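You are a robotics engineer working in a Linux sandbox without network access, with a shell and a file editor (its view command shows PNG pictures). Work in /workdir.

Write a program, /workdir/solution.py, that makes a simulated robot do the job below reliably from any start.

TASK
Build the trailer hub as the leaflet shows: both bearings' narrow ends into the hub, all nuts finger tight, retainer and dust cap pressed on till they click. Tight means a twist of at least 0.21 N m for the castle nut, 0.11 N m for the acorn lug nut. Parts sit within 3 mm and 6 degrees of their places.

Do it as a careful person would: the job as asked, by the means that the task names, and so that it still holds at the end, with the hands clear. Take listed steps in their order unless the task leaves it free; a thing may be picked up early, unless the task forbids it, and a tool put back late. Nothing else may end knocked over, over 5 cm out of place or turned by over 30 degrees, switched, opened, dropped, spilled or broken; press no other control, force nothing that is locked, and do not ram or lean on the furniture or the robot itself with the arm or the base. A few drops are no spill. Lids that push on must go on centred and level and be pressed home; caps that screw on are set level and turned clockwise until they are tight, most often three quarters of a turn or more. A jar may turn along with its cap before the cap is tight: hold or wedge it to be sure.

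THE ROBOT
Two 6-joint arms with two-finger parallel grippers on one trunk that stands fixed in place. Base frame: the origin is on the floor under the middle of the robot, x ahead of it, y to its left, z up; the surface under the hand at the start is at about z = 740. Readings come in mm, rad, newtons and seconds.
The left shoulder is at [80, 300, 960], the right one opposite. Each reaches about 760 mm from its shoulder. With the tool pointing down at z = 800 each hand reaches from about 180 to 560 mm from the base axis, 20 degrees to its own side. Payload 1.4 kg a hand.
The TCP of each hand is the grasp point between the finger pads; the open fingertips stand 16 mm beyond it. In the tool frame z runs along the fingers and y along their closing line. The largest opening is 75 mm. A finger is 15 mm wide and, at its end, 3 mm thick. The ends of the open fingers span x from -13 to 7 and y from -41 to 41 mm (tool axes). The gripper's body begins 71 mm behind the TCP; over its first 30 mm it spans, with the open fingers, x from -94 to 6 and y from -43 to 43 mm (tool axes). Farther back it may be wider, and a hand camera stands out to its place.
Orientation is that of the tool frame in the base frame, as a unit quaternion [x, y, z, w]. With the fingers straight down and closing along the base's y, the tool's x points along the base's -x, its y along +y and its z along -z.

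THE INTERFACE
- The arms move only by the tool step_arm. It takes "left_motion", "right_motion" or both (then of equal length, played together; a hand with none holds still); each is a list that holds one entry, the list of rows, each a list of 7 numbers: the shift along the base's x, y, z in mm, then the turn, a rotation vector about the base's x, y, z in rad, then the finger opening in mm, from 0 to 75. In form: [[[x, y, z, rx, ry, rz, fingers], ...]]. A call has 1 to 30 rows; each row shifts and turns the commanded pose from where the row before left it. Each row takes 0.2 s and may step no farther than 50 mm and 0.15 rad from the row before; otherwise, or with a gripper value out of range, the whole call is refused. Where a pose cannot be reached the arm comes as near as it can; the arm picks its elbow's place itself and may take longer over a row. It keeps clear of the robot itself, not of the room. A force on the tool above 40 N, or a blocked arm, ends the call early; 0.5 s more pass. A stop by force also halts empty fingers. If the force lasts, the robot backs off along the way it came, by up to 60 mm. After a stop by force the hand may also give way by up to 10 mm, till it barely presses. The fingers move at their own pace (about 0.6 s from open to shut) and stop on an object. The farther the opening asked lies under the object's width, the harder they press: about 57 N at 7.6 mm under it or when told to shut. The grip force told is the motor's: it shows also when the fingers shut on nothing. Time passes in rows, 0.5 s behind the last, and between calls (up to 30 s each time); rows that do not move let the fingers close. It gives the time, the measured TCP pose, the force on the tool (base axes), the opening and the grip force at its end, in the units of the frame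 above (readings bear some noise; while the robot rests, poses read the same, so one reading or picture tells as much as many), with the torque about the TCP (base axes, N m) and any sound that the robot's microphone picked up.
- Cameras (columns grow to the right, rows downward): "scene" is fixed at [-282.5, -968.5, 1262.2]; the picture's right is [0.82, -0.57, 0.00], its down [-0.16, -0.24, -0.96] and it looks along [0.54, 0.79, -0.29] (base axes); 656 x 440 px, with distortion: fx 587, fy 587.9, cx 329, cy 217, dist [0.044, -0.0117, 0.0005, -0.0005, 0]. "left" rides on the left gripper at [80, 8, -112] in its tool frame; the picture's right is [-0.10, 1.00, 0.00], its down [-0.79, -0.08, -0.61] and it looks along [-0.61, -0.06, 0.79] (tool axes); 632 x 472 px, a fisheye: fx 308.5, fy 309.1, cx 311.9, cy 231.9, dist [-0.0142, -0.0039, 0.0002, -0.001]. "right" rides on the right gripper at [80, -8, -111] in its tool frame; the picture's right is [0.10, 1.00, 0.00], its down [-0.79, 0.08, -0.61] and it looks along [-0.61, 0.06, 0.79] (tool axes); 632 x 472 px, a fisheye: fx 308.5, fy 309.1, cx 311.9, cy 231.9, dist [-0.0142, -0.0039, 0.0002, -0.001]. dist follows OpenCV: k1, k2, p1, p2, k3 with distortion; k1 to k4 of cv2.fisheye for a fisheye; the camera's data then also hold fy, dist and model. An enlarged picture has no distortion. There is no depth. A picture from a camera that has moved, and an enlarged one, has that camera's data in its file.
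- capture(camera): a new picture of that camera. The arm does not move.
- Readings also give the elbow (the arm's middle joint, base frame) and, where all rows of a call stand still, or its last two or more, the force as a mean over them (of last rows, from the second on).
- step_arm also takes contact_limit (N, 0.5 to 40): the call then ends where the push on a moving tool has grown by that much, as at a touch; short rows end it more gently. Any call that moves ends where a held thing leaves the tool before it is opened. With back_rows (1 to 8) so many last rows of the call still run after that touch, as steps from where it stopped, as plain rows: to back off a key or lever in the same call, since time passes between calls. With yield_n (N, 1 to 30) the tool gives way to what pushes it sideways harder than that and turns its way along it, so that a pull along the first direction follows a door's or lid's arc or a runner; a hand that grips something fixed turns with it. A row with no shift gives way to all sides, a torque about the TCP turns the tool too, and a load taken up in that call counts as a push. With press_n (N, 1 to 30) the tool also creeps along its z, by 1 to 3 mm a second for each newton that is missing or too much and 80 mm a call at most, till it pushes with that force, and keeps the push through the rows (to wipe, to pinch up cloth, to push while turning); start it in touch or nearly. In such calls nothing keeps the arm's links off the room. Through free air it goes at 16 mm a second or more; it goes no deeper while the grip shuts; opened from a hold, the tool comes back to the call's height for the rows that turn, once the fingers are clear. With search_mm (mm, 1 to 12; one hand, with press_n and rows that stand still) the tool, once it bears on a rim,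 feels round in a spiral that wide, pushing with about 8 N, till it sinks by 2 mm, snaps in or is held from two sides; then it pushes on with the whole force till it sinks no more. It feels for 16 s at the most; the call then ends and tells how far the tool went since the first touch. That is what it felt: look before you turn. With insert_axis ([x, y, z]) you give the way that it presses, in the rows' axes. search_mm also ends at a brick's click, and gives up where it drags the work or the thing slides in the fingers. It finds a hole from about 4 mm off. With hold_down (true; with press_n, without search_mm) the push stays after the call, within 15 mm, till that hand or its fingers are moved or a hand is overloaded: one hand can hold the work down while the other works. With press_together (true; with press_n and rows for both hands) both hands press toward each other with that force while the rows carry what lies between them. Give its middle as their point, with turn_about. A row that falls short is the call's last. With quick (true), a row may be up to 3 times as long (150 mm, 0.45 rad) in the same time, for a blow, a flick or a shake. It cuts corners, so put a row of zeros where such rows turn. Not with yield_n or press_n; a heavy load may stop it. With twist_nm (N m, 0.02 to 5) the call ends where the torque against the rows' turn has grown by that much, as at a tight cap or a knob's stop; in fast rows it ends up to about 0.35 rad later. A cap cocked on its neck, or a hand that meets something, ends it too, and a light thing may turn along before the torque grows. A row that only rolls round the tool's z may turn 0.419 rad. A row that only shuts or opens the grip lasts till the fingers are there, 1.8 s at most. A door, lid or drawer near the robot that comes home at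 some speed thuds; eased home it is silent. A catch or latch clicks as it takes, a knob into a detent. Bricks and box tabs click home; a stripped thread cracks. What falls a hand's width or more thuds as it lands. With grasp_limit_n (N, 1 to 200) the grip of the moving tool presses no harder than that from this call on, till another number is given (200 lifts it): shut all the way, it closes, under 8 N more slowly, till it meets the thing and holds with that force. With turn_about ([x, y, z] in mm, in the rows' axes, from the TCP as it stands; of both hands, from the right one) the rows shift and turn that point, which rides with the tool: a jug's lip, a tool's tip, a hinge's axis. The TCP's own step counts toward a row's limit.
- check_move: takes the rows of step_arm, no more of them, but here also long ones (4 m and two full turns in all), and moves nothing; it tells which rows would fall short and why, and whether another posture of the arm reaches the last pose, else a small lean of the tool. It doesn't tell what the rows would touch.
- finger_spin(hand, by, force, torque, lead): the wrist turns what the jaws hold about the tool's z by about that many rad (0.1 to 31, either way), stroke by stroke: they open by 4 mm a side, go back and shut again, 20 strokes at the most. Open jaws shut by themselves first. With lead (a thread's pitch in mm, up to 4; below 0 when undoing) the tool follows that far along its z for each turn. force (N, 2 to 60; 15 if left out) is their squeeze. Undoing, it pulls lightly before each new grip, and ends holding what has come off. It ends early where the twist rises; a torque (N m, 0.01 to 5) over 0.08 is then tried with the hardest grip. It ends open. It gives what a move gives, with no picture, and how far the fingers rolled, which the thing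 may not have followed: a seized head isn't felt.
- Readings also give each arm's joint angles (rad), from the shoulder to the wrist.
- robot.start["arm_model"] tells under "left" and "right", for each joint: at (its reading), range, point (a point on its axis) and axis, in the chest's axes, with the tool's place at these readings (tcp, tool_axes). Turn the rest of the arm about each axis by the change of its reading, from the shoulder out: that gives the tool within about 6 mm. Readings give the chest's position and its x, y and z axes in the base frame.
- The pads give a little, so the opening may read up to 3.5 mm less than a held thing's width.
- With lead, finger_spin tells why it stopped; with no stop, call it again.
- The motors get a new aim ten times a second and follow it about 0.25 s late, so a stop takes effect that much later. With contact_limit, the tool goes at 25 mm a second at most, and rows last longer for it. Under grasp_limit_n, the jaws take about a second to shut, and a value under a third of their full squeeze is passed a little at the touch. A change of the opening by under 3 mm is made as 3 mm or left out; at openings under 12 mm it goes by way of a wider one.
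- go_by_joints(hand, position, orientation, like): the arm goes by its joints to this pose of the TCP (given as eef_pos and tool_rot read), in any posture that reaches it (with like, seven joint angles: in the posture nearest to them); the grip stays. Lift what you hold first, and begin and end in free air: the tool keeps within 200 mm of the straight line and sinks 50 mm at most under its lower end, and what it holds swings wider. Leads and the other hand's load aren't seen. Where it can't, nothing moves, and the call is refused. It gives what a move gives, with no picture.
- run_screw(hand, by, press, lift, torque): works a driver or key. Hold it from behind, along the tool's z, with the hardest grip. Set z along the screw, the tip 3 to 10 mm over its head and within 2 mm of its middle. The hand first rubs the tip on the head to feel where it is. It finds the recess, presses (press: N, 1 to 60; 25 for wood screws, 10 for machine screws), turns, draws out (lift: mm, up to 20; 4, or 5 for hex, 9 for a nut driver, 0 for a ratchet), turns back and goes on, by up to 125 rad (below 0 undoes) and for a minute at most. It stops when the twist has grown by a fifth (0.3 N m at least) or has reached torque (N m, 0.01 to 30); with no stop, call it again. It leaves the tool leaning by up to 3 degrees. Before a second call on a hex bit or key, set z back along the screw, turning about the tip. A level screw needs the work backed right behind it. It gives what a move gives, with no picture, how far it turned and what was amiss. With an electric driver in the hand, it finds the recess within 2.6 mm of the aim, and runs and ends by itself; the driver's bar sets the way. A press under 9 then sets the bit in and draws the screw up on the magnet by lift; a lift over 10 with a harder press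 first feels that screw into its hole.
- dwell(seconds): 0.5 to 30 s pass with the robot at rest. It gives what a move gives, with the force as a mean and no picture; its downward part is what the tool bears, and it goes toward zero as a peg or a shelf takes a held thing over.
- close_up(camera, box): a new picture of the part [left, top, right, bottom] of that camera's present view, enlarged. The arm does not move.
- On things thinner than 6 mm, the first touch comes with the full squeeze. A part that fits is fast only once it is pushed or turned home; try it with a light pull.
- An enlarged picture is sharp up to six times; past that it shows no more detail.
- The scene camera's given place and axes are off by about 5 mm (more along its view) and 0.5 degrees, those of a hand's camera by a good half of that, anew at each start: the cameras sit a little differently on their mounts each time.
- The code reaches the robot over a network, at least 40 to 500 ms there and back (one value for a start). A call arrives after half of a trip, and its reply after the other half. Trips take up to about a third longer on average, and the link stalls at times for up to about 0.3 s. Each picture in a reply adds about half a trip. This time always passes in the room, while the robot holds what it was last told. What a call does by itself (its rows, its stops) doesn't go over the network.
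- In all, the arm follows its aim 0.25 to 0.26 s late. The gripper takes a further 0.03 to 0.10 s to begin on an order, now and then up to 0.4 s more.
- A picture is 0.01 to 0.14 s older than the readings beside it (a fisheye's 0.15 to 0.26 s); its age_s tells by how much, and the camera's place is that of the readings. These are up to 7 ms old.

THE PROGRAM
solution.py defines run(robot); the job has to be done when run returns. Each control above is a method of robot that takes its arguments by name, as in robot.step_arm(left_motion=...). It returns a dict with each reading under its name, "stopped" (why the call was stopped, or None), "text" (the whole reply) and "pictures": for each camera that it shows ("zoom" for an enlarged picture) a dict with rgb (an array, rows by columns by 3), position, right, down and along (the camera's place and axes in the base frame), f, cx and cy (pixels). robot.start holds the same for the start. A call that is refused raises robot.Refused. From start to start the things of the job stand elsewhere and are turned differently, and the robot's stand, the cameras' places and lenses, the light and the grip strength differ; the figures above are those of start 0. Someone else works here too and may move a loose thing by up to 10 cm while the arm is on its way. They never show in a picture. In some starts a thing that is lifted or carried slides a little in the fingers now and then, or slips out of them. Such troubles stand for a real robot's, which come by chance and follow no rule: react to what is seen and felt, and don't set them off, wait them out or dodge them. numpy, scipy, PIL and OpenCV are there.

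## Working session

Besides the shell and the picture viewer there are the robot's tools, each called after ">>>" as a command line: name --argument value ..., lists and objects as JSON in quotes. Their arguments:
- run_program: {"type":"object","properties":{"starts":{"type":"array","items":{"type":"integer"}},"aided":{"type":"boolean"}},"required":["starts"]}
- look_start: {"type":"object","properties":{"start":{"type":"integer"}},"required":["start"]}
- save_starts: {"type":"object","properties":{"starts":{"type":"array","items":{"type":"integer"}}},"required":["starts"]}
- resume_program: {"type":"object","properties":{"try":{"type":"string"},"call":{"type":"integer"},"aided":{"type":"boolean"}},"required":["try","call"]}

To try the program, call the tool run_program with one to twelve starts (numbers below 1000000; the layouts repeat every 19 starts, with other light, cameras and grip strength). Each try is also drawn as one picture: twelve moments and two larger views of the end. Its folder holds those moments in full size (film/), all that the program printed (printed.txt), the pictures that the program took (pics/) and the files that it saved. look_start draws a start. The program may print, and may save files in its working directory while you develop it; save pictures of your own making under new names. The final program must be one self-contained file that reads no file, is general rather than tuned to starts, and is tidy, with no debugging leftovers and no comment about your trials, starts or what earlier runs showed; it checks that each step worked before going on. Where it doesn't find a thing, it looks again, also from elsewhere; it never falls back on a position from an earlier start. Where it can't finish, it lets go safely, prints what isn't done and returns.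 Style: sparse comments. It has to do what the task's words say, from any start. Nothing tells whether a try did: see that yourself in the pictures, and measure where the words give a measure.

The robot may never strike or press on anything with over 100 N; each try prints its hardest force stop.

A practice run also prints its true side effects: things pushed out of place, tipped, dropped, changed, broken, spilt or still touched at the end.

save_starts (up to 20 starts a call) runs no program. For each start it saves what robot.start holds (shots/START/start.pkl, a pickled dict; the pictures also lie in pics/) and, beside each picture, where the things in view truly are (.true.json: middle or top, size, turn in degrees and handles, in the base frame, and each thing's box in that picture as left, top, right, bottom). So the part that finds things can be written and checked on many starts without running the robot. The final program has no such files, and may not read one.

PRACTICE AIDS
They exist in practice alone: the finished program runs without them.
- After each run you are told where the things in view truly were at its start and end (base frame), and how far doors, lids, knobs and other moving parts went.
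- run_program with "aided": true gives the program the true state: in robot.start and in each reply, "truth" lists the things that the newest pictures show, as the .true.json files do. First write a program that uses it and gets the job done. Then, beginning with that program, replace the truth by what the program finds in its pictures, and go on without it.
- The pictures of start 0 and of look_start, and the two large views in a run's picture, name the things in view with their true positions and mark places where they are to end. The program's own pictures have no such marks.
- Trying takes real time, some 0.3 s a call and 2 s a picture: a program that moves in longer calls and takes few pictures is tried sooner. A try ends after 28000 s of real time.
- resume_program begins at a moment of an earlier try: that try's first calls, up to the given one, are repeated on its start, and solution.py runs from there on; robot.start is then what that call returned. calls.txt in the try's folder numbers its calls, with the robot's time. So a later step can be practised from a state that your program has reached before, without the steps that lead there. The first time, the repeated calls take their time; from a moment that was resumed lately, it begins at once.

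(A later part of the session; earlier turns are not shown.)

>>> run_program --starts '[4]' --aided true

```text
start 4: the program ran to its end; ended at 131 s after 85 calls; force stops 0; side effects: none; picture: runs/052_start4/film.png
truly, at the start (base frame, mm): hub grease seal middle [492.0, 410.0, 745.0], turned -16.0 degrees; tapered hub bearing middle [665.0, 105.0, 747.0], turned -19.0 degrees; alloy wheel hub middle [343.0, 332.0, 777.0], turned 146.0 degrees; tapered hub bearing middle [400.0, -30.0, 757.0], turned -90.0 degrees; spindle washer middle [485.0, -40.0, 759.0], turned -90.0 degrees; castle nut middle [620.0, 225.0, 748.0], turned -116.0 degrees; nut retainer middle [591.0, 394.0, 747.0], turned -9.0 degrees; hub dust cap middle [368.0, 572.0, 758.0], turned -128.0 degrees; acorn lug nut middle [375.0, 193.0, 750.0], turned 120.0 degrees; acorn lug nut middle [332.0, -52.0, 750.0], turned -107.0 degrees; acorn lug nut middle [634.0, 327.0, 750.0], turned -163.0 degrees; acorn lug nut middle [646.0, -22.0, 750.0], turned -101.0 degrees; acorn lug nut middle [506.0, 92.0, 760.0], turned 5.0 degrees; hub parts board middle [475.0, 45.0, 749.0], turned -90.0 degrees; copper head gasket middle [380.0, -695.0, 755.0], turned -90.0 degrees; gasket rest middle [380.0, -695.0, 747.0], turned -90.0 degrees
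truly, at the end (base frame, mm): hub grease seal middle [492.0, 410.0, 745.0], turned -16.0 degrees; tapered hub bearing middle [665.0, 105.0, 747.0], turned -19.0 degrees; alloy wheel hub middle [343.0, 332.0, 777.0], turned 146.0 degrees; tapered hub bearing middle [400.0, -30.0, 757.0], turned -90.0 degrees; spindle washer middle [485.0, -40.0, 759.0], turned -90.0 degrees; castle nut middle [620.0, 225.0, 748.0], turned -116.0 degrees; nut retainer middle [591.0, 394.0, 747.0], turned -9.0 degrees; hub dust cap middle [368.0, 572.0, 758.0], turned -128.0 degrees; acorn lug nut middle [375.0, 193.0, 750.0], turned 120.0 degrees; acorn lug nut middle [332.0, -52.0, 750.0], turned -107.0 degrees; acorn lug nut middle [634.0, 327.0, 750.0], turned -163.0 degrees; acorn lug nut middle [646.0, -22.0, 750.0], turned -101.0 degrees; acorn lug nut middle [506.0, 92.0, 760.0], turned 5.0 degrees; leaflet middle [801.0, 399.0, 873.0], turned -91.0 degrees; hub parts board middle [475.0, 45.0, 749.0], turned -90.0 degrees; copper head gasket middle [380.0, -695.0, 755.0], turned -90.0 degrees
0 t10 [517.6 329.7 967. ] [ -68  705  909 1264 1567   19]
0 t12 [514.8 329.3 966.5] [ -68  698  922 1265 1566   19]
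tiny y+3.6 rz+36 t34 [514.7 328.3 965.3] [ -66  698  927 1262 1574   52]
quick yaw t74 [512.3 328.3 964.4] [ -66  695  935 1265 1574   49]
small x t104 [516.6 327.8 966.7] [ -65  702  915 1264 1574   56]
null t125 [514.4 327.9 968.3] [ -65  695  920 1269 1576   58]
anchor 0.9000000000000057
anch t128 [510.  327.1 972.3] [ -66  670  946 1265 1567   45]
goal t131 [514.2 328.5 966.6] [ -65  700  918 1271 1571   26]
t_ft_force: [0.2, 0.0, 0.2]
right_mean force: [-0.04, 0.05, 0.1]
right_ft_torque: [-0.04, 0.0, 0.03]
right_gripper_width: 74.9
right_gripper_force: 0.1
right_joint angles: [-0.007, 0.464, 0.0, 1.634, 1.037, 1.578, -0.009]
right_elbow: [198.0, -300.9, 1195.8]
left joints allow a turn about the tool's z of: [2.094, -2.094]
chest position: [0.1, 0.1, 960.0]
chest axes: [[1.0, 0.0, 0.0], [0.0, 1.0, 0.0], [0.0, 0.0, 1.0]]
```

```bash
cd /workdir; ls; wc -l src/*
```

```text
build.py
dev
lg.sh
m.sh
pics
raw.sh
runs
shots
sk.py
solution.py
src
st.sh
start0
tt.py
    79 src/1_geometry.py
   172 src/2_shapes.py
   156 src/3_pictures.py
   292 src/4_arm.py
   119 src/5_room.py
    96 src/6_job.py
   433 src/6b_survey.py
   395 src/7_skills.py
   377 src/8_fit.py
   278 src/9_run.py
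  2397 total
```

```bash
cd /workdir; cat src/1_geometry.py src/4_arm.py
```

```text
"""Builds the trailer hub on its spindle with two arms and their hand cameras."""
import collections
import contextlib
import functools
import itertools
import math
import re

import cv2
import numpy as np
from scipy.optimize import least_squares
from scipy.spatial import ConvexHull
from scipy.spatial.transform import Rotation

cv2.setNumThreads(1)
X, Y, Z = np.eye(3)
DEGREE = np.pi / 180
TABLE = 740.0
from devtools import log, trace  #dev


def unit(v):
    return v / (np.linalg.norm(v, axis=-1, keepdims=True) + 1e-12)


def turn(vector):
    return Rotation.from_rotvec(vector).as_matrix()


def rotvec(matrix):
    return Rotation.from_matrix(matrix).as_rotvec()


def angle(a, b):
    return float(np.arccos(np.clip(unit(a) @ unit(b), -1, 1)))


def bearing_of(v):
    return math.atan2(v[1], v[0])


def wrapped(a):
    return (a + np.pi) % (2 * np.pi) - np.pi


def swing(a, b):
    """The least turn that takes direction a to direction b."""
    axis = np.cross(a, b)
    if np.linalg.norm(axis) < 1e-9:
        axis = np.cross(a, X if abs(unit(a)[0]) < 0.9 else Y)
    return turn(unit(axis) * angle(a, b))


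class Pose:
    def __init__(self, p=(0, 0, 0), R=None):
        self.p = np.array(p, float)
        self.R = np.eye(3) if R is None else np.array(R, float)

    def __matmul__(self, other):
        if isinstance(other, Pose):
            return Pose(self.p + self.R @ other.p, self.R @ other.R)
        return np.asarray(other, float) @ self.R.T + self.p

    @property
    def inv(self):
        return Pose(-self.R.T @ self.p, self.R.T)

    @property
    def axis(self):
        return self.R[:, 2]

    def shifted(self, d):
        return Pose(self.p + d, self.R)

    def turned(self, R, about=None):
        about = self.p if about is None else about
        return Pose(about + R @ (self.p - about), R @ self.R)


# ---------------------------------------------------------------- arms

DOWN = np.diag([-1.0, 1, -1])
PINCH = np.array([2.0, 0, 11])
LOWEST = np.array([-2.58, -1.53, 0.04, -1.53, 0.04, -2.05])
HIGHEST = np.array([3.01, 2.05, 3.05, 1.53, 3.10, 2.05])
EASY = np.maximum(LOWEST, [-9, -0.65, 0.55, -1.48, 0.3, -9]), np.minimum(HIGHEST, [9, 9, 9, 1.48, 2.84, 9])
STEADY_ELBOW = 0.74
STIFFNESS = np.array([75, 75, 75, 20, 10, 10])
SAG = np.array([0, 2, 3, 0, 0, 0]) / 1000
LINKS = np.array([[0, 0, 0], [20, 0, 0], [0, 0, 264], [245, 0, 60], [74, 0, 0], [0, 0, 0]])
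AXES = (2, 1, 1, 1, 2, 0)
HOME = np.array([0, 0.46, 1.63, 1.04, 1.57, 0])
PARKED = np.array([-0.5, -0.35, 1.6, 0.9, 1.57, 0])


class Trouble(Exception):
    """A step did not go as meant and has to be taken up anew."""


def about(axis, a):
    R, i, j = np.zeros(np.shape(a) + (3, 3)), (axis + 1) % 3, (axis + 2) % 3
    R[..., axis, axis], R[..., j, i], R[..., i, j] = 1, np.sin(a), -np.sin(a)
    R[..., i, i] = R[..., j, j] = np.cos(a)
    return R


def shoulder(side):
    return np.array([60, 300 * side, 960.0])


def senses(side):
    return np.array([-side, 1, 1, 1, side, -side])


def frames(side, q):
    """The place and axes of each joint and, last, of the tool; q may hold many postures."""
    turns = (q - np.array([0, 0, 1, 0, 1, 0]) * np.pi / 2) * senses(side)
    chain = [(shoulder(side), np.eye(3))]
    for k, (link, axis) in enumerate(zip(LINKS, AXES)):
        p, R = chain[-1]
        chain.append((p + R @ link, R @ about(axis, turns[..., k])))
    p, R = chain[-1]
    return chain[1:] + [(p + R @ [166.3, 0, -44], R @ about(1, np.pi / 2))]


def forward(side, q):
    return Pose(*frames(side, q)[-1])


def jacobian(side, q, point):
    joints = frames(side, q)[:6]
    axes = np.array([R[:, axis] * sense for (_, R), axis, sense in zip(joints, AXES, senses(side))])
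    return np.hstack([np.cross(axes, point - np.array([p for p, _ in joints])), axes]).T


def friction(side, q):
    """How far each joint lags behind its aim; the more, the more of the gripper's weight it bears."""
    lever = abs(jacobian(side, q, forward(side, q) @ [-40, 0, -100])[2])
    return ([5.3, 0, 12, 9.8, 7.3, 9.4] + lever * [0, 0.054, 0.016, 0.07, 0.3, 0]) / 1000


def inverse(side, pose):
    """The joint angles for a tool pose; out of reach, the elbow's angle falls below its range."""
    w = pose @ [-44, 0, -166.3] - shoulder(side)
    yaw = math.atan2(w[1], w[0])
    M = about(2, -yaw) @ pose.R @ about(1, -np.pi / 2)
    pitch = math.atan2(-M[2, 0], M[0, 0])
    x, z = math.hypot(w[0], w[1]) - 20 - 74 * math.cos(pitch), w[2] + 74 * math.sin(pitch)
    forearm = math.hypot(245, 60)
    cos = (x * x + z * z - 264 ** 2 - forearm ** 2) / (2 * 264 * forearm)
    bend = math.acos(max(cos, -1)) if cos < 1 else -math.acosh(cos)
    lift = math.atan2(x, z) - math.atan2(forearm * math.sin(bend), 264 + forearm * math.cos(bend))
    elbow = bend + math.atan2(60, 245)
    return np.array([-side * yaw, lift, elbow, pitch - lift - elbow + np.pi / 2,
                     side * math.asin(np.clip(M[1, 0], -1, 1)) + np.pi / 2, -side * math.atan2(-M[1, 2], M[1, 1])])


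def ease(q):
    """How far a posture is from the joints' stops, the stretched elbow and the folded wrist."""
    return np.minimum(q - EASY[0], EASY[1] - q).min(-1)


def tool_axes(heading, lean):
    """Pointing down and, by lean, out toward heading; the camera stays behind."""
    return about(2, heading) @ about(1, -lean) @ DOWN


def between(a, b, step=25.0):
    d, r = b.p - a.p, rotvec(b.R @ a.R.T)
    n = int(max(np.linalg.norm(d) / step, np.linalg.norm(r) / 0.12)) + 1
    return [Pose(a.p + t * d, turn(t * r) @ a.R) for t in np.arange(1, n + 1) / n]


def camera_of(data):
    u, _, v = np.linalg.svd(np.array([data["right"], data["down"], data["along"]]).T)
    return Pose(data["position"], u @ v)


class Hand:
    """One arm with its gripper and camera. Its aims lead the joints by as much as friction holds them back."""

    def __init__(self, robot, name):
        self.robot, self.name, self.side = robot, name, 1 if name == "left" else -1
        self.reply, self.lens = robot.start, robot.start["pictures"][name]
        self.read = np.delete(self.reply[name + "_joint angles"], 2)
        self.offsets, self.local, self.shift = np.zeros(6), np.zeros(6), np.zeros(3)
        self.trail = {1: np.zeros(6), -1: np.zeros(6)}
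        self.mount = self.given = forward(self.side, self.read).inv @ camera_of(self.lens)
        self.aim, self.adrift = self.read, True
        self.opening, self.held, self.hold, self.clicked = 75.0, None, None, False

    def forward(self, q):
        return forward(self.side, q).shifted(self.shift)

    def inverse(self, pose):
        return inverse(self.side, pose.shifted(-self.shift))

    def jacobian(self, point):
        return jacobian(self.side, self.q, self.pose @ point - self.shift)

    @property
    def q(self):
        return self.read + self.offsets + self.local

    @property
    def pose(self):
        return self.forward(self.q)

    @property
    def width(self):
        return self.reply[self.name + "_gripper_width"]

    @property
    def force(self):
        return np.array(self.reply[self.name + "_ft_force"])

    def torque(self, point):
        return self.reply[self.name + "_ft_torque"] + np.cross(self.pose.p - point, self.force) / 1000

    @property
    def part(self):
        return self.pose @ self.hold

    def register(self, seen, known):
        """Bend the joints' offsets, for the work at this spot, so that a point is seen where it is known to be."""
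        self.local = self.local + np.linalg.solve(self.jacobian(self.pose.inv @ seen), np.r_[known - seen, 0, 0, 0])

    def balanced(self, q, force=np.zeros(3), point=PINCH):
        """The aim at which the arm rests at a posture with its load, and bears on a point with a force."""
        tool = forward(self.side, q)
        torque = jacobian(self.side, q, tool @ point)[:3].T @ force
        if self.held:
            torque += jacobian(self.side, q, tool @ self.hold @ (self.held.kind.middle * Z))[2] * self.held.kind.weight
        return q - self.offsets - self.local - SAG + torque / 1000 / STIFFNESS

    def call(self, control, **arguments):
        try:
            self.reply = getattr(self.robot, control)(**arguments)
        except self.robot.Refused as refusal:
            raise Trouble(str(refusal))
        self.read = np.delete(self.reply[self.name + "_joint angles"], 2)
        for sound in re.findall("snap|click|pop", "".join(re.findall("^heard.*", self.reply["text"], re.M))):
            self.clicked = sound != "pop"
        odd = [l for l in self.reply['text'].splitlines() if not l.startswith(('time_s', 'left_', 'right_', 'chest', 'truth', 'left joints allow', 'right joints allow'))]  #dev
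        if odd: log('   !', odd)  #dev

    def send(self, aims, **options):
        rows, a, pace = [], forward(self.side, self.aim), 3 if options.get("quick") else 1
        before = self.read  #dev
        for aim in aims:
            b = forward(self.side, aim)
            d, r = b.p - a.p, rotvec(b.R @ a.R.T)
            n = int(max(np.linalg.norm(d) / 49, np.linalg.norm(r) / 0.148) / pace) + 1
            rows += [[*(d / n).tolist(), *(r / n).tolist(), float(self.opening)]] * n
            a = b
        for k in range(0, len(rows), 30):
            self.call("step_arm", **{self.name + "_motion": [rows[k:k + 30]]}, **options)
            if self.reply["stopped"] or "short" in self.reply["text"]:
                self.aim, self.adrift = self.read, True
                raise Trouble(self.reply["stopped"] or "the arm fell short")
        import devtools; devtools.moved(self, before, aims)  #dev
        self.aim = np.array(aims[-1])

    def anchor(self):
        """In free air, make the commanded pose known again."""
        if self.adrift:
            aim = self.balanced(self.q)
            pose = forward(self.side, aim)
            with contextlib.suppress(Trouble):
                self.call("go_by_joints", hand=self.name, position=pose.p.tolist(),
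                          orientation=Rotation.from_matrix(pose.R).as_quat().tolist(), like=np.insert(aim, 2, 0).tolist())
                self.aim, self.adrift = aim, False

    def lead(self, q, way):
        """How far the aims have to lie beyond a posture that each joint nears in a way from -1 to 1."""
        return way * friction(self.side, q) + abs(way) * np.where(way > 0, self.trail[1], self.trail[-1])

    def learn(self, q, way):
        """Note by how much the joints have missed a posture after a move through free air."""
        for sense, trail in self.trail.items():
            trail += (way == sense) * 0.35 * np.clip(q - self.q, -0.01, 0.01) - (way == -sense) * trail / 2
            trail.clip(-0.02, 0.02, out=trail)

    def follow(self, postures, wait=0, rest=2, force=np.zeros(3), **options):
        last, way, aims = self.q, np.zeros(6), []
        for q in postures:
            moves = abs(q - last) > 0.0015
            way, last = np.where(moves, np.sign(q - last), way), np.where(moves, q, last)
            aims.append(np.clip(self.balanced(q, force) + self.lead(q, way), LOWEST, HIGHEST))
        self.send([self.aim, self.balanced(self.q)][:wait] + aims + aims[-1:] * rest, **options)
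        if rest > 1 and not force.any():
            self.learn(postures[-1], way)

    def line(self, goal, step=25.0, **options):
        postures = [self.inverse(pose) for pose in between(self.pose, goal, step)]
        if ease(np.array(postures)).min() < -0.1:
            raise Trouble("out of reach")
        self.follow(postures, **options)

    def settle(self, goal, point=PINCH, weights=(1, 1, 0.5), rounds=5):
        """Trim the pose with as few joints as will do, for each that moves stops a little astray."""
        scale, extra = np.array([*weights, 45, 45, 25]), np.zeros(6)
        for _ in range(rounds):
            pose = self.pose
            miss = scale * np.r_[goal @ point - pose @ point, rotvec(goal.R @ pose.R.T)]
            J = scale[:, None] * self.jacobian(point)
            best = (miss @ miss - 0.15, np.zeros(6))
            for used in itertools.product((0, 1), repeat=6):
                step = np.linalg.lstsq(J * used, miss, rcond=None)[0]
                scatter = (J * used * (0.0013 + 0.08 * abs(step))) ** 2
                if ease(self.q + step) > min(-0.08, ease(self.q)):
                    best = min(best, (((miss - J @ step) ** 2).sum() + scatter.sum(), step), key=lambda b: b[0])
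            step = best[1]
            log('   settle', miss, step * 1e3)  #dev
            if abs(step).max() < 1e-6:
                return
            q = self.q + step
            way = np.sign(step) * (abs(step) > 0.002)
            self.send([self.balanced(q) + extra + self.lead(q, np.tanh(step / 0.002))] * 2)
            extra = np.clip(extra + abs(way) * 0.4 * (q - self.q), -0.012, 0.012)
            self.learn(q, way)

    def push(self, force, point):
        """Bear down on something with a force."""
        give = np.linalg.solve(self.jacobian(point), np.r_[-Z, 0, 0, 0])
        start, end = self.aim, self.balanced(self.q, -force * Z, point) + friction(self.side, self.q) * np.tanh(give / 0.0007)
        self.send([(start + end) / 2, end, end, end])

    def drift(self, point):
        """How a point of the tool moves, and the tool turns, for each mm that the shoulder alone lowers it."""
        column = self.jacobian(point)[:, 1]
        return column / -column[2]

    def dip(self, depth, point, force=2.0):
        """Go down by the shoulder alone, so that no other joint strays."""
        joint = np.eye(6)[1]
        step = joint * depth / -self.jacobian(point)[2, 1]
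        lead = self.lead(self.q, joint) + joint * 0.001
        self.send([self.balanced(self.q + share * step, -force * Z, point) + lead for share in (0.5, 1, 1, 1)])

    def relax(self):
        self.send([self.balanced(self.q)])

    def grip(self, opening, squeeze=200):
        self.opening = float(np.clip(opening, 0, 75))
        self.send([self.aim] * 3, grasp_limit_n=squeeze)

    @property
    def eye(self):
        return self.pose @ self.mount

    def look(self, *spots):
        """A picture: the whole view, or enlarged to take in the spots (point, radius)."""
        if spots:
            view, corners = Picture(self.lens, self.eye), []
            for point, radius in spots:
                half = view.f[0] * radius / np.linalg.norm(point - view.pose.p)
                corners += [view.project(point) + half, view.project(point) - half]
            size = np.array(view.rgb.shape[1::-1])
            low = np.clip(np.min(corners, 0), 0, size - 60)
            box = [*low, *np.clip(np.max(corners, 0), low + 60, size)]
        if spots and max(box[2] - box[0], box[3] - box[1]) < 380:
            reply = self.robot.close_up(camera=self.name, box=[int(b) for b in box])
        else:
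            reply = self.robot.capture(camera=self.name)
        data = reply["pictures"].get("zoom") or reply["pictures"][self.name]
        self.read = inverse(self.side, camera_of(data) @ self.given.inv)
        import devtools; devtools.keep(dict(data=data, side=self.side, read=self.read, offsets=self.offsets + self.local, shift=self.shift, hold=self.held and (self.hold.p, self.hold.R), mount=(self.mount.p, self.mount.R), width=self.width, truth=reply.get('truth'), t=self.reply['time_s'])); self.truth = reply.get('truth')  #dev
        return Picture(data, self.eye)
```

```bash
cd /workdir; cat src/2_shapes.py src/5_room.py src/6_job.py
```

```text
# ---------------------------------------------------------------- shapes

class Lathe:
    """A surface of revolution; the profile (r, z) runs with the solid on its left."""

    def __init__(self, profile, at=(0, 0), faint=(), step=2.0, solid=True):
        self.at, self.solid = np.array([*at, 0.0]), solid
        profile = np.array(profile, float)
        self.a, self.b = profile[:-1], profile[1:]
        along = unit(self.b - self.a)
        self.normal = np.c_[along[:, 1], -along[:, 0]]
        closed = np.allclose(profile[0], profile[-1])
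        rings = []
        for i, (r, z) in enumerate(profile[:-1] if closed else profile):
            if r > 0:
                before = self.normal[i - 1 if i or closed else 0]
                after = self.normal[min(i, len(along) - 1)]
                count = int(np.clip(2 * np.pi * r / step, 12, 90))
                for t in np.arange(count) * 2 * np.pi / count:
                    rings.append([r, z, np.cos(t), np.sin(t), *before, *after, i not in faint])
        self.rings = np.array(rings)
        walls = [(i, (k + 0.5) / n) for i, length in enumerate(np.linalg.norm(self.b - self.a, axis=1))
                 for n in [int(round(length / step))] for k in range(n) if abs(self.normal[i, 0]) > 0.2]
        self.wall = np.array([[*(self.a[i] + s * (self.b[i] - self.a[i])), *self.normal[i]]
                              for i, s in walls]).reshape(-1, 4)

    def edges(self, eye):
        eye = eye - self.at
        r, z, c, s, r1, z1, r2, z2, sharp = self.rings.T
        out, up = eye[0] * c + eye[1] * s - r, eye[2] - z
        front1, front2 = r1 * out + z1 * up > 0, r2 * out + z2 * up > 0
        keep = (front1 != front2) | ((sharp > 0) & front1)
        points, tangents = [np.c_[r * c, r * s, z][keep]], [np.c_[-s, c, 0 * s][keep]]
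        r, z, nr, nz = self.wall.T
        cos = (r - nz / nr * (eye[2] - z)) / (np.hypot(*eye[:2]) + 1e-9)
        keep = (abs(cos) < 0.97) & (nr > 0)
        for sign in (1, -1):
            t = np.arctan2(eye[1], eye[0]) + sign * np.arccos(cos[keep])
            c, s = np.cos(t), np.sin(t)
            points.append(np.c_[(r[keep] + 0.01) * c, (r[keep] + 0.01) * s, z[keep]])
            tangents.append(np.c_[-nz[keep] * c, -nz[keep] * s, nr[keep]])
        return np.vstack(points) + self.at, np.vstack(tangents)

    def hides(self, points, eye):
        if not self.solid:
            return np.zeros(len(points), bool)
        p, d = (points - self.at)[:, None], unit(eye - points)[:, None]
        nr, nz = self.normal.T
        level = abs(nr) < 1e-6
        gap = (self.normal * self.a).sum(1) - nz * p[..., 2]
        rate = nz * d[..., 2]
        qa = nr ** 2 * (d[..., :2] ** 2).sum(-1) - rate ** 2
        qb = nr ** 2 * (p[..., :2] * d[..., :2]).sum(-1) + gap * rate
        qc = nr ** 2 * (p[..., :2] ** 2).sum(-1) - gap ** 2
        root = qb ** 2 - qa * qc
        hidden = np.zeros(len(points), bool)
        span = self.b - self.a
        with np.errstate(all="ignore"):
            for sign in (1, -1):
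                t = np.where(level, gap / rate, (sign * np.sqrt(root) - qb) / qa)
                r = np.hypot(p[..., 0] + t * d[..., 0], p[..., 1] + t * d[..., 1]) - self.a[:, 0]
                z = p[..., 2] + t * d[..., 2] - self.a[:, 1]
                s = (r * span[:, 0] + z * span[:, 1]) / (span ** 2).sum(1)
                hidden |= ((t > 0.4) & (s >= 0) & (s <= 1) & (abs(r * nr + z * nz) < 0.05)).any(1)
        return hidden


class Block:
    """A convex solid given by its corners."""

    def __init__(self, corners, step=2.0, solid=True, drawn=True):
        corners = np.array(corners, float)
        hull = ConvexHull(corners)
        self.corners, self.solid = corners, solid
        self.planes = np.unique(hull.equations.round(5), axis=0)
        samples = []
        for i, face in enumerate(hull.simplices if drawn else []):
            for k, j in enumerate(hull.neighbors[i]):
                n1, n2 = hull.equations[i, :3], hull.equations[j, :3]
                if j > i and n1 @ n2 < 0.999:
                    a, b = corners[np.delete(face, k)]
                    n = int(np.linalg.norm(b - a) / step)
                    samples += [[*(a + (m + 0.5) / n * (b - a)), *unit(b - a), *n1, *n2] for m in range(n)]
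        self.samples = np.array(samples).reshape(-1, 4, 3)

    def edges(self, eye):
        p, tangent, n1, n2 = self.samples.transpose(1, 0, 2)
        keep = (((eye - p) * n1).sum(1) > 0) | (((eye - p) * n2).sum(1) > 0)
        return p[keep], tangent[keep]

    def hides(self, points, eye, margin=-0.05):
        if not self.solid:
            return np.zeros(len(points), bool)
        height = points @ self.planes[:, :3].T + self.planes[:, 3] - margin
        rate = (eye - points) @ self.planes[:, :3].T + 1e-9
        t = -height / rate
        return np.where(rate < 0, t, 0).max(1).clip(0) < np.where(rate > 0, t, 1).min(1).clip(None, 1)


class Squashed:
    def __init__(self, piece, scale):
        self.piece, self.scale = piece, np.array(scale)

    def edges(self, eye):
        points, tangents = self.piece.edges(eye / self.scale)
        return points * self.scale, unit(tangents * self.scale)

    def hides(self, points, eye):
        return self.piece.hides(points / self.scale, eye / self.scale)


def prism(outline, z0, z1, at=(0, 0), **kw):
    return Block([(x + at[0], y + at[1], z) for x, y in outline for z in (z0, z1)], **kw)


def polygon(radius, n, phase=0.0):
    return [(radius * np.cos(t), radius * np.sin(t)) for t in phase + np.arange(n) * 2 * np.pi / n]


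def rectangle(a, b):
    return [(a, b), (-a, b), (-a, -b), (a, -b)]


def outline_of(shape, pose, eye, others=()):
    """The edge points and tangents of a shape that can be seen from eye, in the shape's frame."""
    local = pose.inv @ eye
    points, tangents = map(np.vstack, zip(*(piece.edges(local) for piece in shape)))
    for pieces, where in [(shape, pose), *others]:
        into, seen_from = where.inv @ pose, where.inv @ eye
        for piece in pieces:
            keep = ~piece.hides(into @ points, seen_from)
            points, tangents = points[keep], tangents[keep]
    return points, tangents


SEAL = [Lathe([(20.2, 0), (25, 0), (25.05, 9.5), (22, 9.8), (20.3, 9.7), (19.3, 8.6), (19.3, 0.9), (20.2, 0)], faint=(5, 6))]
BEARING = [Lathe([(13.87, 0), (21.35, 0), (21.35, 2.1), (19.5, 2.1), (17.5, 13), (17.9, 13), (17.9, 14.6), (13.87, 14.6),
                  (12.85, 13.55), (12.85, 0.95), (13.87, 0)], faint=(3, 4, 5))]
WASHER = [Lathe([(9.9, 0), (18.5, 0), (18.55, 2.5), (18.1, 2.9), (9.9, 2.9), (9.9, 0)], faint=(2,))]
RETAINER = [Lathe([(17.5, 0), (19.85, 0), (19.85, 14), (19.42, 14.6), (9.9, 14.6), (9.9, 12.8), (17.5, 12.8), (17.5, 0)],
                  faint=(2, 5, 6))]
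CAP = [Lathe([(23, 0), (24.6, 0), (24.5, 4), (27.4, 4), (27.5, 5.6), (24.5, 5.2), (24.7, 29.7), (23.6, 33.4),
              (12, 35.7), (0, 36)], faint=(2, 3, 6))]
CASTLE = [Block([(x, y, z) for radius, z in ((16.55, 0), (16.55, 11.4), (16, 12.4)) for x, y in polygon(radius, 6)], step=1.2),
          prism(polygon(11.4, 6), 12.3, 12.4, step=1.2, solid=False),
          *(Block([turn((k + 0.5) * np.pi / 3 * Z) @ [x, y, z] for x in (11.3, 13.65) for y in (-3.85, 3.85)
                   for z in (12.4, 16.2)], step=3.7) for k in range(6))]
LUG = [Lathe([(6.7, 6), (6.7, 0.9), (7.55, 0), (10, 0), (10.5, 0.5), (10.4, 6.2), (6.7, 6)], faint=(0, 4), step=1.5),
       prism(polygon(11.05, 6), 6.6, 27.5, step=1.2),
       Lathe([(9.35, 27.6), (8.95, 29.8), (7.75, 31.8), (5.5, 33.4), (2.9, 34.4), (0, 34.7)], faint=(1, 2, 3, 4), step=1.5)]
STUDS = np.array([(x, y, 70.5) for x, y in polygon(57.15, 5)])
HUB = [Lathe([(14.6, 0), (29, 0), (29, 44.2), (72, 44.2), (72, 52.3), (28.9, 52.3), (28.9, 60.8), (28.9, 75),
              (25, 74.9), (25, 68.5), (22, 68.5), (22, 60.2), (14.6, 60.2), (14.6, 0)], faint=(0, 2, 5), step=2.5),
       *(Lathe([(6.1, 52.4), (6.1, 69.5), (5.1, 70.5), (0, 70.5)], at=stud[:2], faint=(1, 2)) for stud in STUDS)]
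STAND = [prism(rectangle(60, 75), 9.9, 10, step=4), prism(rectangle(60, 75), 0, 9.9, drawn=False),
         prism(rectangle(22, 22), 10, 46, drawn=False), prism(rectangle(38.35, 38.35), 48.2, 48.4, step=4),
         Lathe([(23.1, 52), (23.1, 57.2), (19.1, 57.4), (19.1, 67.8), (12.35, 68), (12.35, 130.9), (9.35, 130.9),
                (9.35, 148.3), (8.5, 149.3), (0, 149.3)], faint=(0, 7)),
         *(Lathe([(5.1, 14.6), (0, 14.6)], at=xy, step=3) for xy in rectangle(49.3, 64.3))]
PEGS = [(x, 85) for x in range(-100, 101, 50)]
BOARD = [prism(rectangle(130, 120), 9.9, 10, step=6), prism(rectangle(130, 120), 0, 9.9, drawn=False),
         *(Lathe([(5.6, 10), (5.6, 18), (0, 18)], at=xy, step=1.5) for xy in PEGS)]


def fingers(opening):
    tip = [(x, y, 16) for x in (-3.5, 7.3) for y in (-0.1, 2.87)]
    root = [(x, y, -4) for x in (-23, 7.3) for y in (0.2, 6.35)]
    rest = [(x, y, -70) for x in (-79, 7.3) for y in (1.5, 20)]
    return [Block([(x, side * (opening / 2 + y), z) for x, y, z in corners], step=0.8, drawn=drawn)
            for side in (1, -1) for corners, drawn in ((tip + root, True), (root + rest, False))]


# ---------------------------------------------------------------- things and free room

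class Kind:
    def __init__(self, name, shape, radius, height, width=None, pinch=6.0, sides=0, grain=0.25, gain=1.0, weight=0.0):
        self.name, self.shape, self.radius, self.height = name, shape, radius, height
        self.width, self.pinch, self.sides, self.grain, self.gain = width or 2 * radius, pinch, sides, grain, gain
        self.middle, self.span, self.weight = height / 2, math.hypot(radius, height / 2), weight

    def spins(self, pose):
        """The poses that look different when the thing is turned about its axis."""
        return [pose @ Pose(R=about(2, a)) for a in (np.arange(6) * np.pi / 3 / self.sides if self.sides else [0.0])]

    def nearest(self, pose, like):
        """Of the poses that look the same, the one most like another."""
        if not self.sides:
            return Pose(pose.p, swing(like.axis, pose.axis) @ like.R)
        return max((pose @ Pose(R=about(2, 2 * np.pi * k / self.sides)) for k in range(self.sides)),
                   key=lambda same: same.R[:, 0] @ like.R[:, 0])

    def posed(self, centre, axis, spin=0.0):
        """The pose with this middle and axis; unspun, its y is level."""
        R = about(2, bearing_of(axis)) @ about(1, angle(axis, Z)) @ about(2, spin)
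        return Pose(centre - self.middle * R[:, 2], R)

    def rise(self, axis):
        """How high the middle lies over the lowest point."""
        return self.middle * abs(axis[2]) + min(self.radius, self.width / 2 + 0.3) * math.hypot(*axis[:2])


def upended(shape, height):
    return [Lathe(np.vstack([piece.a, piece.b[-1:]])[::-1] * [1, -1] + [0, height], faint=(5, 6, 7))
            for piece in shape]


seal = Kind("grease seal", SEAL, 25, 9.6)
inner = Kind("inner bearing", BEARING, 21.4, 14.6)
outer = Kind("outer bearing", upended(BEARING, 14.6), 21.4, 14.6, pinch=14.5)
hub = Kind("hub", HUB, 72, 75, width=57.8, pinch=63, sides=5, grain=0.45, weight=7)
washer = Kind("washer", WASHER, 18.5, 2.9, pinch=3)
castle = Kind("castle nut", CASTLE, 16.5, 16.2, width=28.6, pinch=8, sides=6, grain=0.2)
retainer = Kind("retainer", RETAINER, 19.9, 14.6, pinch=10)
cap = Kind("dust cap", CAP, 27.5, 36, width=49, pinch=20)
lug = Kind("lug nut", LUG, 11, 34.7, width=19.1, pinch=20, sides=6, grain=0.2, gain=1.8)
stand = Kind("stand", STAND, 96, 149.3, sides=2, grain=0.5)
board = Kind("board", BOARD, 177, 18, sides=1, grain=1.0)


class Thing:
    def __init__(self, kind, pose):
        self.kind, self.pose, self.evidence = kind, pose, 999.0

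    @property
    def centre(self):
        return self.pose @ (self.kind.middle * Z)

    def solids(self):
        kind, axis, p, yaw = self.kind, self.pose.axis, self.pose.p, bearing_of(self.pose.R[:, 0])
        if kind is stand:
            return [solid(p, 0, 10, (60, 75), yaw), solid(p, 0, 52, (24, 24), yaw), solid(p + 44 * Z, 0, 7, (39, 39), yaw),
                    solid(p, 23.2, 58), solid(p, 19.1, 68), solid(p, 12.5, 131), solid(p, 9.4, 149.3),
                    *(solid(self.pose @ [x, y, 0], 6, 15) for x, y in rectangle(49.3, 64.3))]
        if kind is board:
            return [solid(p, 0, 10, (130, 120), yaw), solid(self.pose @ [85, 10, 0], 0, 18, (5, 13), yaw),
                    *(solid(self.pose @ [x, y, 0], 6, 18) for x, y in PEGS)]
        if kind is hub and axis[2] > 0.97:
            return [solid(p, 29, 75), solid(p + 44 * Z, 72, 9), *(solid(top - 18 * Z, 6.5, 18) for top in self.pose @ STUDS)]
        level, rise = math.hypot(*axis[:2]), kind.rise(axis)
        if level > 0.8:
            return [solid(self.centre - rise * Z, 0, 2 * rise, (kind.middle, kind.radius), bearing_of(axis))]
        radius = kind.width / 2 if kind is cap and self.pose.p[2] > TABLE + 100 else kind.radius
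        return [solid(self.centre - rise * Z, radius + kind.middle * level / 2, 2 * rise)]


def solid(foot, radius, height, half=(0, 0), yaw=0.0):
    """An upright box with rounded corners."""
    return [*foot[:2], math.cos(yaw), math.sin(yaw), *half, radius, foot[2], foot[2] + height]


def gaps(balls, solids):
    """The least room between each set of balls (x, y, z, radius) and the solids or the table."""
    x, y, z, radius = np.moveaxis(balls[..., None].astype(np.float32), -2, 0)
    cx, cy, c, s, a, b, r, z0, z1 = np.array(solids, np.float32).T
    u, v = abs((x - cx) * c + (y - cy) * s) - a, abs((y - cy) * c - (x - cx) * s) - b
    out = np.hypot(u.clip(0), v.clip(0)) + np.maximum(u, v).clip(None, 0) - r
    over = np.maximum(z0 - z, z - z1)
    distance = np.hypot(out.clip(0), over.clip(0)) + np.maximum(out, over).clip(None, 0)
    return (distance - radius).min((-1, -2))


def gripper_balls(side, opening):
    rows = ((14.8, -5.5, 3, 1.5), (8, -10, 3, 2.2), (0, -16, 4, 2.9), (-12, -25, 4, 4.5), (-27, -37, 4, 6.5),
            (-45, -58, 4, 8.5), (-62, -84, 5, 10))
    return np.array([(x, way * (opening / 2 + r), z, r) for z, back, n, r in rows
                     for x in np.linspace(back, 7.3 - r, n) for way in (1, -1)]
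                    + [(x, y, -70, 9) for x in np.linspace(-85, -2, 6) for y in np.linspace(-34, 34, 7)]
                    + [(-44, 0, -112, 34), (-44, 0, -166, 42), (80, 8 * side, -111, 19)]
                    + [(x, 4 * side, -111, 8) for x in (5, 25, 45)])


def part_balls(kind, hold):
    rings = [(29, 0), (29, 30), (72, 48), (50, 48)] if kind is hub else [(kind.radius, 0), (kind.radius, kind.height)]
    points = [(x, y, z) for radius, z in rings for x, y in polygon(radius, 14 if kind is hub else 8)]
    return np.c_[hold @ (points + [(0, 0, 0)]), np.zeros(len(points) + 1)]


def arm_balls(hand, postures, tool):
    chain = frames(hand.side, np.atleast_2d(postures))
    (elbow, _), (wrist, _), (p, R) = chain[2], chain[3], chain[-1]
    forearm = elbow[:, None] + np.linspace(0, 1, 6)[:, None] * (wrist - elbow)[:, None]
    points = np.concatenate([p[:, None] + tool[:, :3] @ R.transpose(0, 2, 1), forearm], 1)
    return np.dstack([points + hand.shift, np.tile(np.r_[tool[:, 3], [45] * 6], (len(points), 1))])


def sweep(corners, step=0.05):
    """Postures along straight joint moves from corner to corner."""
    return np.vstack([np.linspace(a, b, int(abs((b - a) * [2, 2, 2, 1, 1, 1]).max() / step) + 2)[1:]
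                      for a, b in zip(corners, corners[1:])])


# ---------------------------------------------------------------- the workplace

FLANGE = TABLE + 109.8


class Bench:
    """What is known of the table, and the moves that go by it."""

    def __init__(self, robot):
        self.left, self.right = self.hands = Hand(robot, "left"), Hand(robot, "right")
        self.things, self.mounted, self.sightings = [], [], []
        self.stand = self.board = self.hub = self.started = self.mat = None
        self.debug = []  #dev
        self.fixtures = [solid([0, 0, 0], 0, TABLE, (2000, 2000)), solid([0, 0, 0], 0, 860, (174, 440)),
                         solid([0, 0, 0], 70, 1600), solid([60, 300, 0], 75, 1060), solid([60, -300, 0], 75, 1060)]
        self.unknown = [solid([500, 150, 0], 0, 900, (300, 560)), solid([760, 150, 0], 0, 1010, (90, 700))]
        self.random, self.setbacks = np.random.default_rng(0), 0
        import devtools; devtools.D.clock = lambda: max(h.reply['time_s'] for h in self.hands)  #dev

    def solids(self, hand, skip=(), planning=True):
        """What a hand has to keep clear of; in a plan, the other arm has made way."""
        other = self.right if hand is self.left else self.left
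        bulk = np.array([(0, 0, -10, 50), (-44, 0, -85, 75), (-44, 0, -166, 45), (70, 0, -111, 30)])
        balls = arm_balls(other, PARKED if planning else other.q, bulk)[0]
        things = [t for t in (*self.things, *self.mounted, self.stand, self.board, None if planning else self.started)
                  if t and t not in skip and t is not hand.held]
        return (self.fixtures + self.unknown + [s for thing in things for s in thing.solids()]
                + [solid(ball[:3] - ball[3] * Z, ball[3], 2 * ball[3]) for ball in balls])

    def room(self, hand, postures, opening=None, skip=(), laden=True, planning=True):
        tool = gripper_balls(hand.side, max(hand.opening, hand.width) if opening is None else opening)
        if laden and hand.held:
            tool = np.vstack([tool, part_balls(hand.held.kind, hand.hold)])
        balls, solids = arm_balls(hand, postures, tool), np.array(self.solids(hand, skip, planning))
        low, high = (balls[..., :3] - balls[..., 3:]).min((0, 1)), (balls[..., :3] + balls[..., 3:]).max((0, 1))
        size = (np.hypot(solids[:, 4], solids[:, 5]) + solids[:, 6] + 40)[:, None]
        near = ((solids[:, :2] + size > low[:2]) & (solids[:, :2] - size < high[:2])).all(1) & (solids[:, 8] > low[2] - 40)
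        near[0] = True
        return gaps(balls, solids[near]).clip(None, 40)

    def travel(self, hand, goal):
        """Go to a pose by a way that keeps well clear of everything."""
        hand.local = np.zeros(6)
        start, end = hand.q, hand.inverse(goal)
        ends = self.room(hand, [start, end], planning=False) - 2
        best = None
        for attempt in range(600):
            corners = [start, *(self.detour(hand, *way, attempt).clip(*EASY) for way in ((start, end), (end, start))), end]
            path = sweep(corners if attempt else [start, end])
            if (best is None or len(path) < len(best)) and ease(path).min() > min(0, ease(start), ease(end)) - 0.01:
                tips, slope = frames(hand.side, path)[-1][0] + hand.shift, 0.2 / (1 + attempt / 150)
                need = np.minimum(*(min(e, 12) + slope * np.linalg.norm(tips - p, axis=1)
                                    for e, p in zip(ends, (hand.pose.p, goal.p)))).clip(None, 10 + 100 * slope)
                if (self.room(hand, path, planning=False) >= need).all():
                    best, last = path, min(attempt * 2, attempt + 10, 599) if best is None else last
            if best is not None and attempt >= last:
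                log('  travel', hand.name, goal.p, 'attempts', attempt, 'n', len(best))  #dev
                hand.anchor()
                stride = 1 if hand.held and hand.held.kind is hub else 2
                return hand.follow(best[::-stride][::-1])
        raise Trouble("no free way")

    def detour(self, hand, q, other, boldness):
        """A posture to pass on leaving one for another: raised, or drawn back along the tool."""
        chance, size = self.random, min(1 + boldness / 20, 6)
        if boldness % 2:
            lift = [0, -0.15, -0.1, 0.25, 0, 0] * chance.uniform(0, size, 6) + chance.normal(0, min(boldness / 500, 0.3), 6)
            return q + chance.uniform(0, 0.35) * (other - q) + lift
        pose = hand.forward(q)
        way = chance.uniform() * Z - chance.uniform() * pose.axis + chance.normal(0, size / 12, 3)
        return hand.inverse(pose.shifted(unit(way) * chance.uniform(10, 30) * size))

    def make_way(self, hand):
        """Draw the other arm back and to its side."""
        other = self.right if hand is self.left else self.left
        parked = other.forward(PARKED)
        if np.linalg.norm(other.pose.p - parked.p) > 40:
            self.travel(other, parked)

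    def ground(self, point, rib=True):
        """The height of the table, the board, its rib, the stand's plate or the hub's flange under a point."""
        if self.hub and point[2] > FLANGE - 10 and np.linalg.norm((point - self.hub.pose.p)[:2]) < hub.radius:
            return FLANGE
        for thing, middle, half, height in ((rib and self.board, (85, 10), (9, 13), 18), (self.board, 0, (130, 120), 10),
                                            (self.stand, 0, (60, 75), 10)):
            if thing and (abs((thing.pose.inv @ point)[:2] - middle) < half).all():
                return TABLE + height
        return TABLE

    def uneven(self, point, radius):
        """Whether a thing at a point may lean on an edge, a peg or a screw."""
        bumps = [thing.pose @ [x, y, 0] for thing, places in ((self.board, PEGS), (self.stand, rectangle(49.3, 64.3))) if thing
                 for x, y in places]
        return (any(self.ground(point + [x, y, 0]) != self.ground(point) for x, y in polygon(radius + 5, 16))
                or any(np.linalg.norm((bump - point)[:2]) < radius + 9 for bump in bumps))
```

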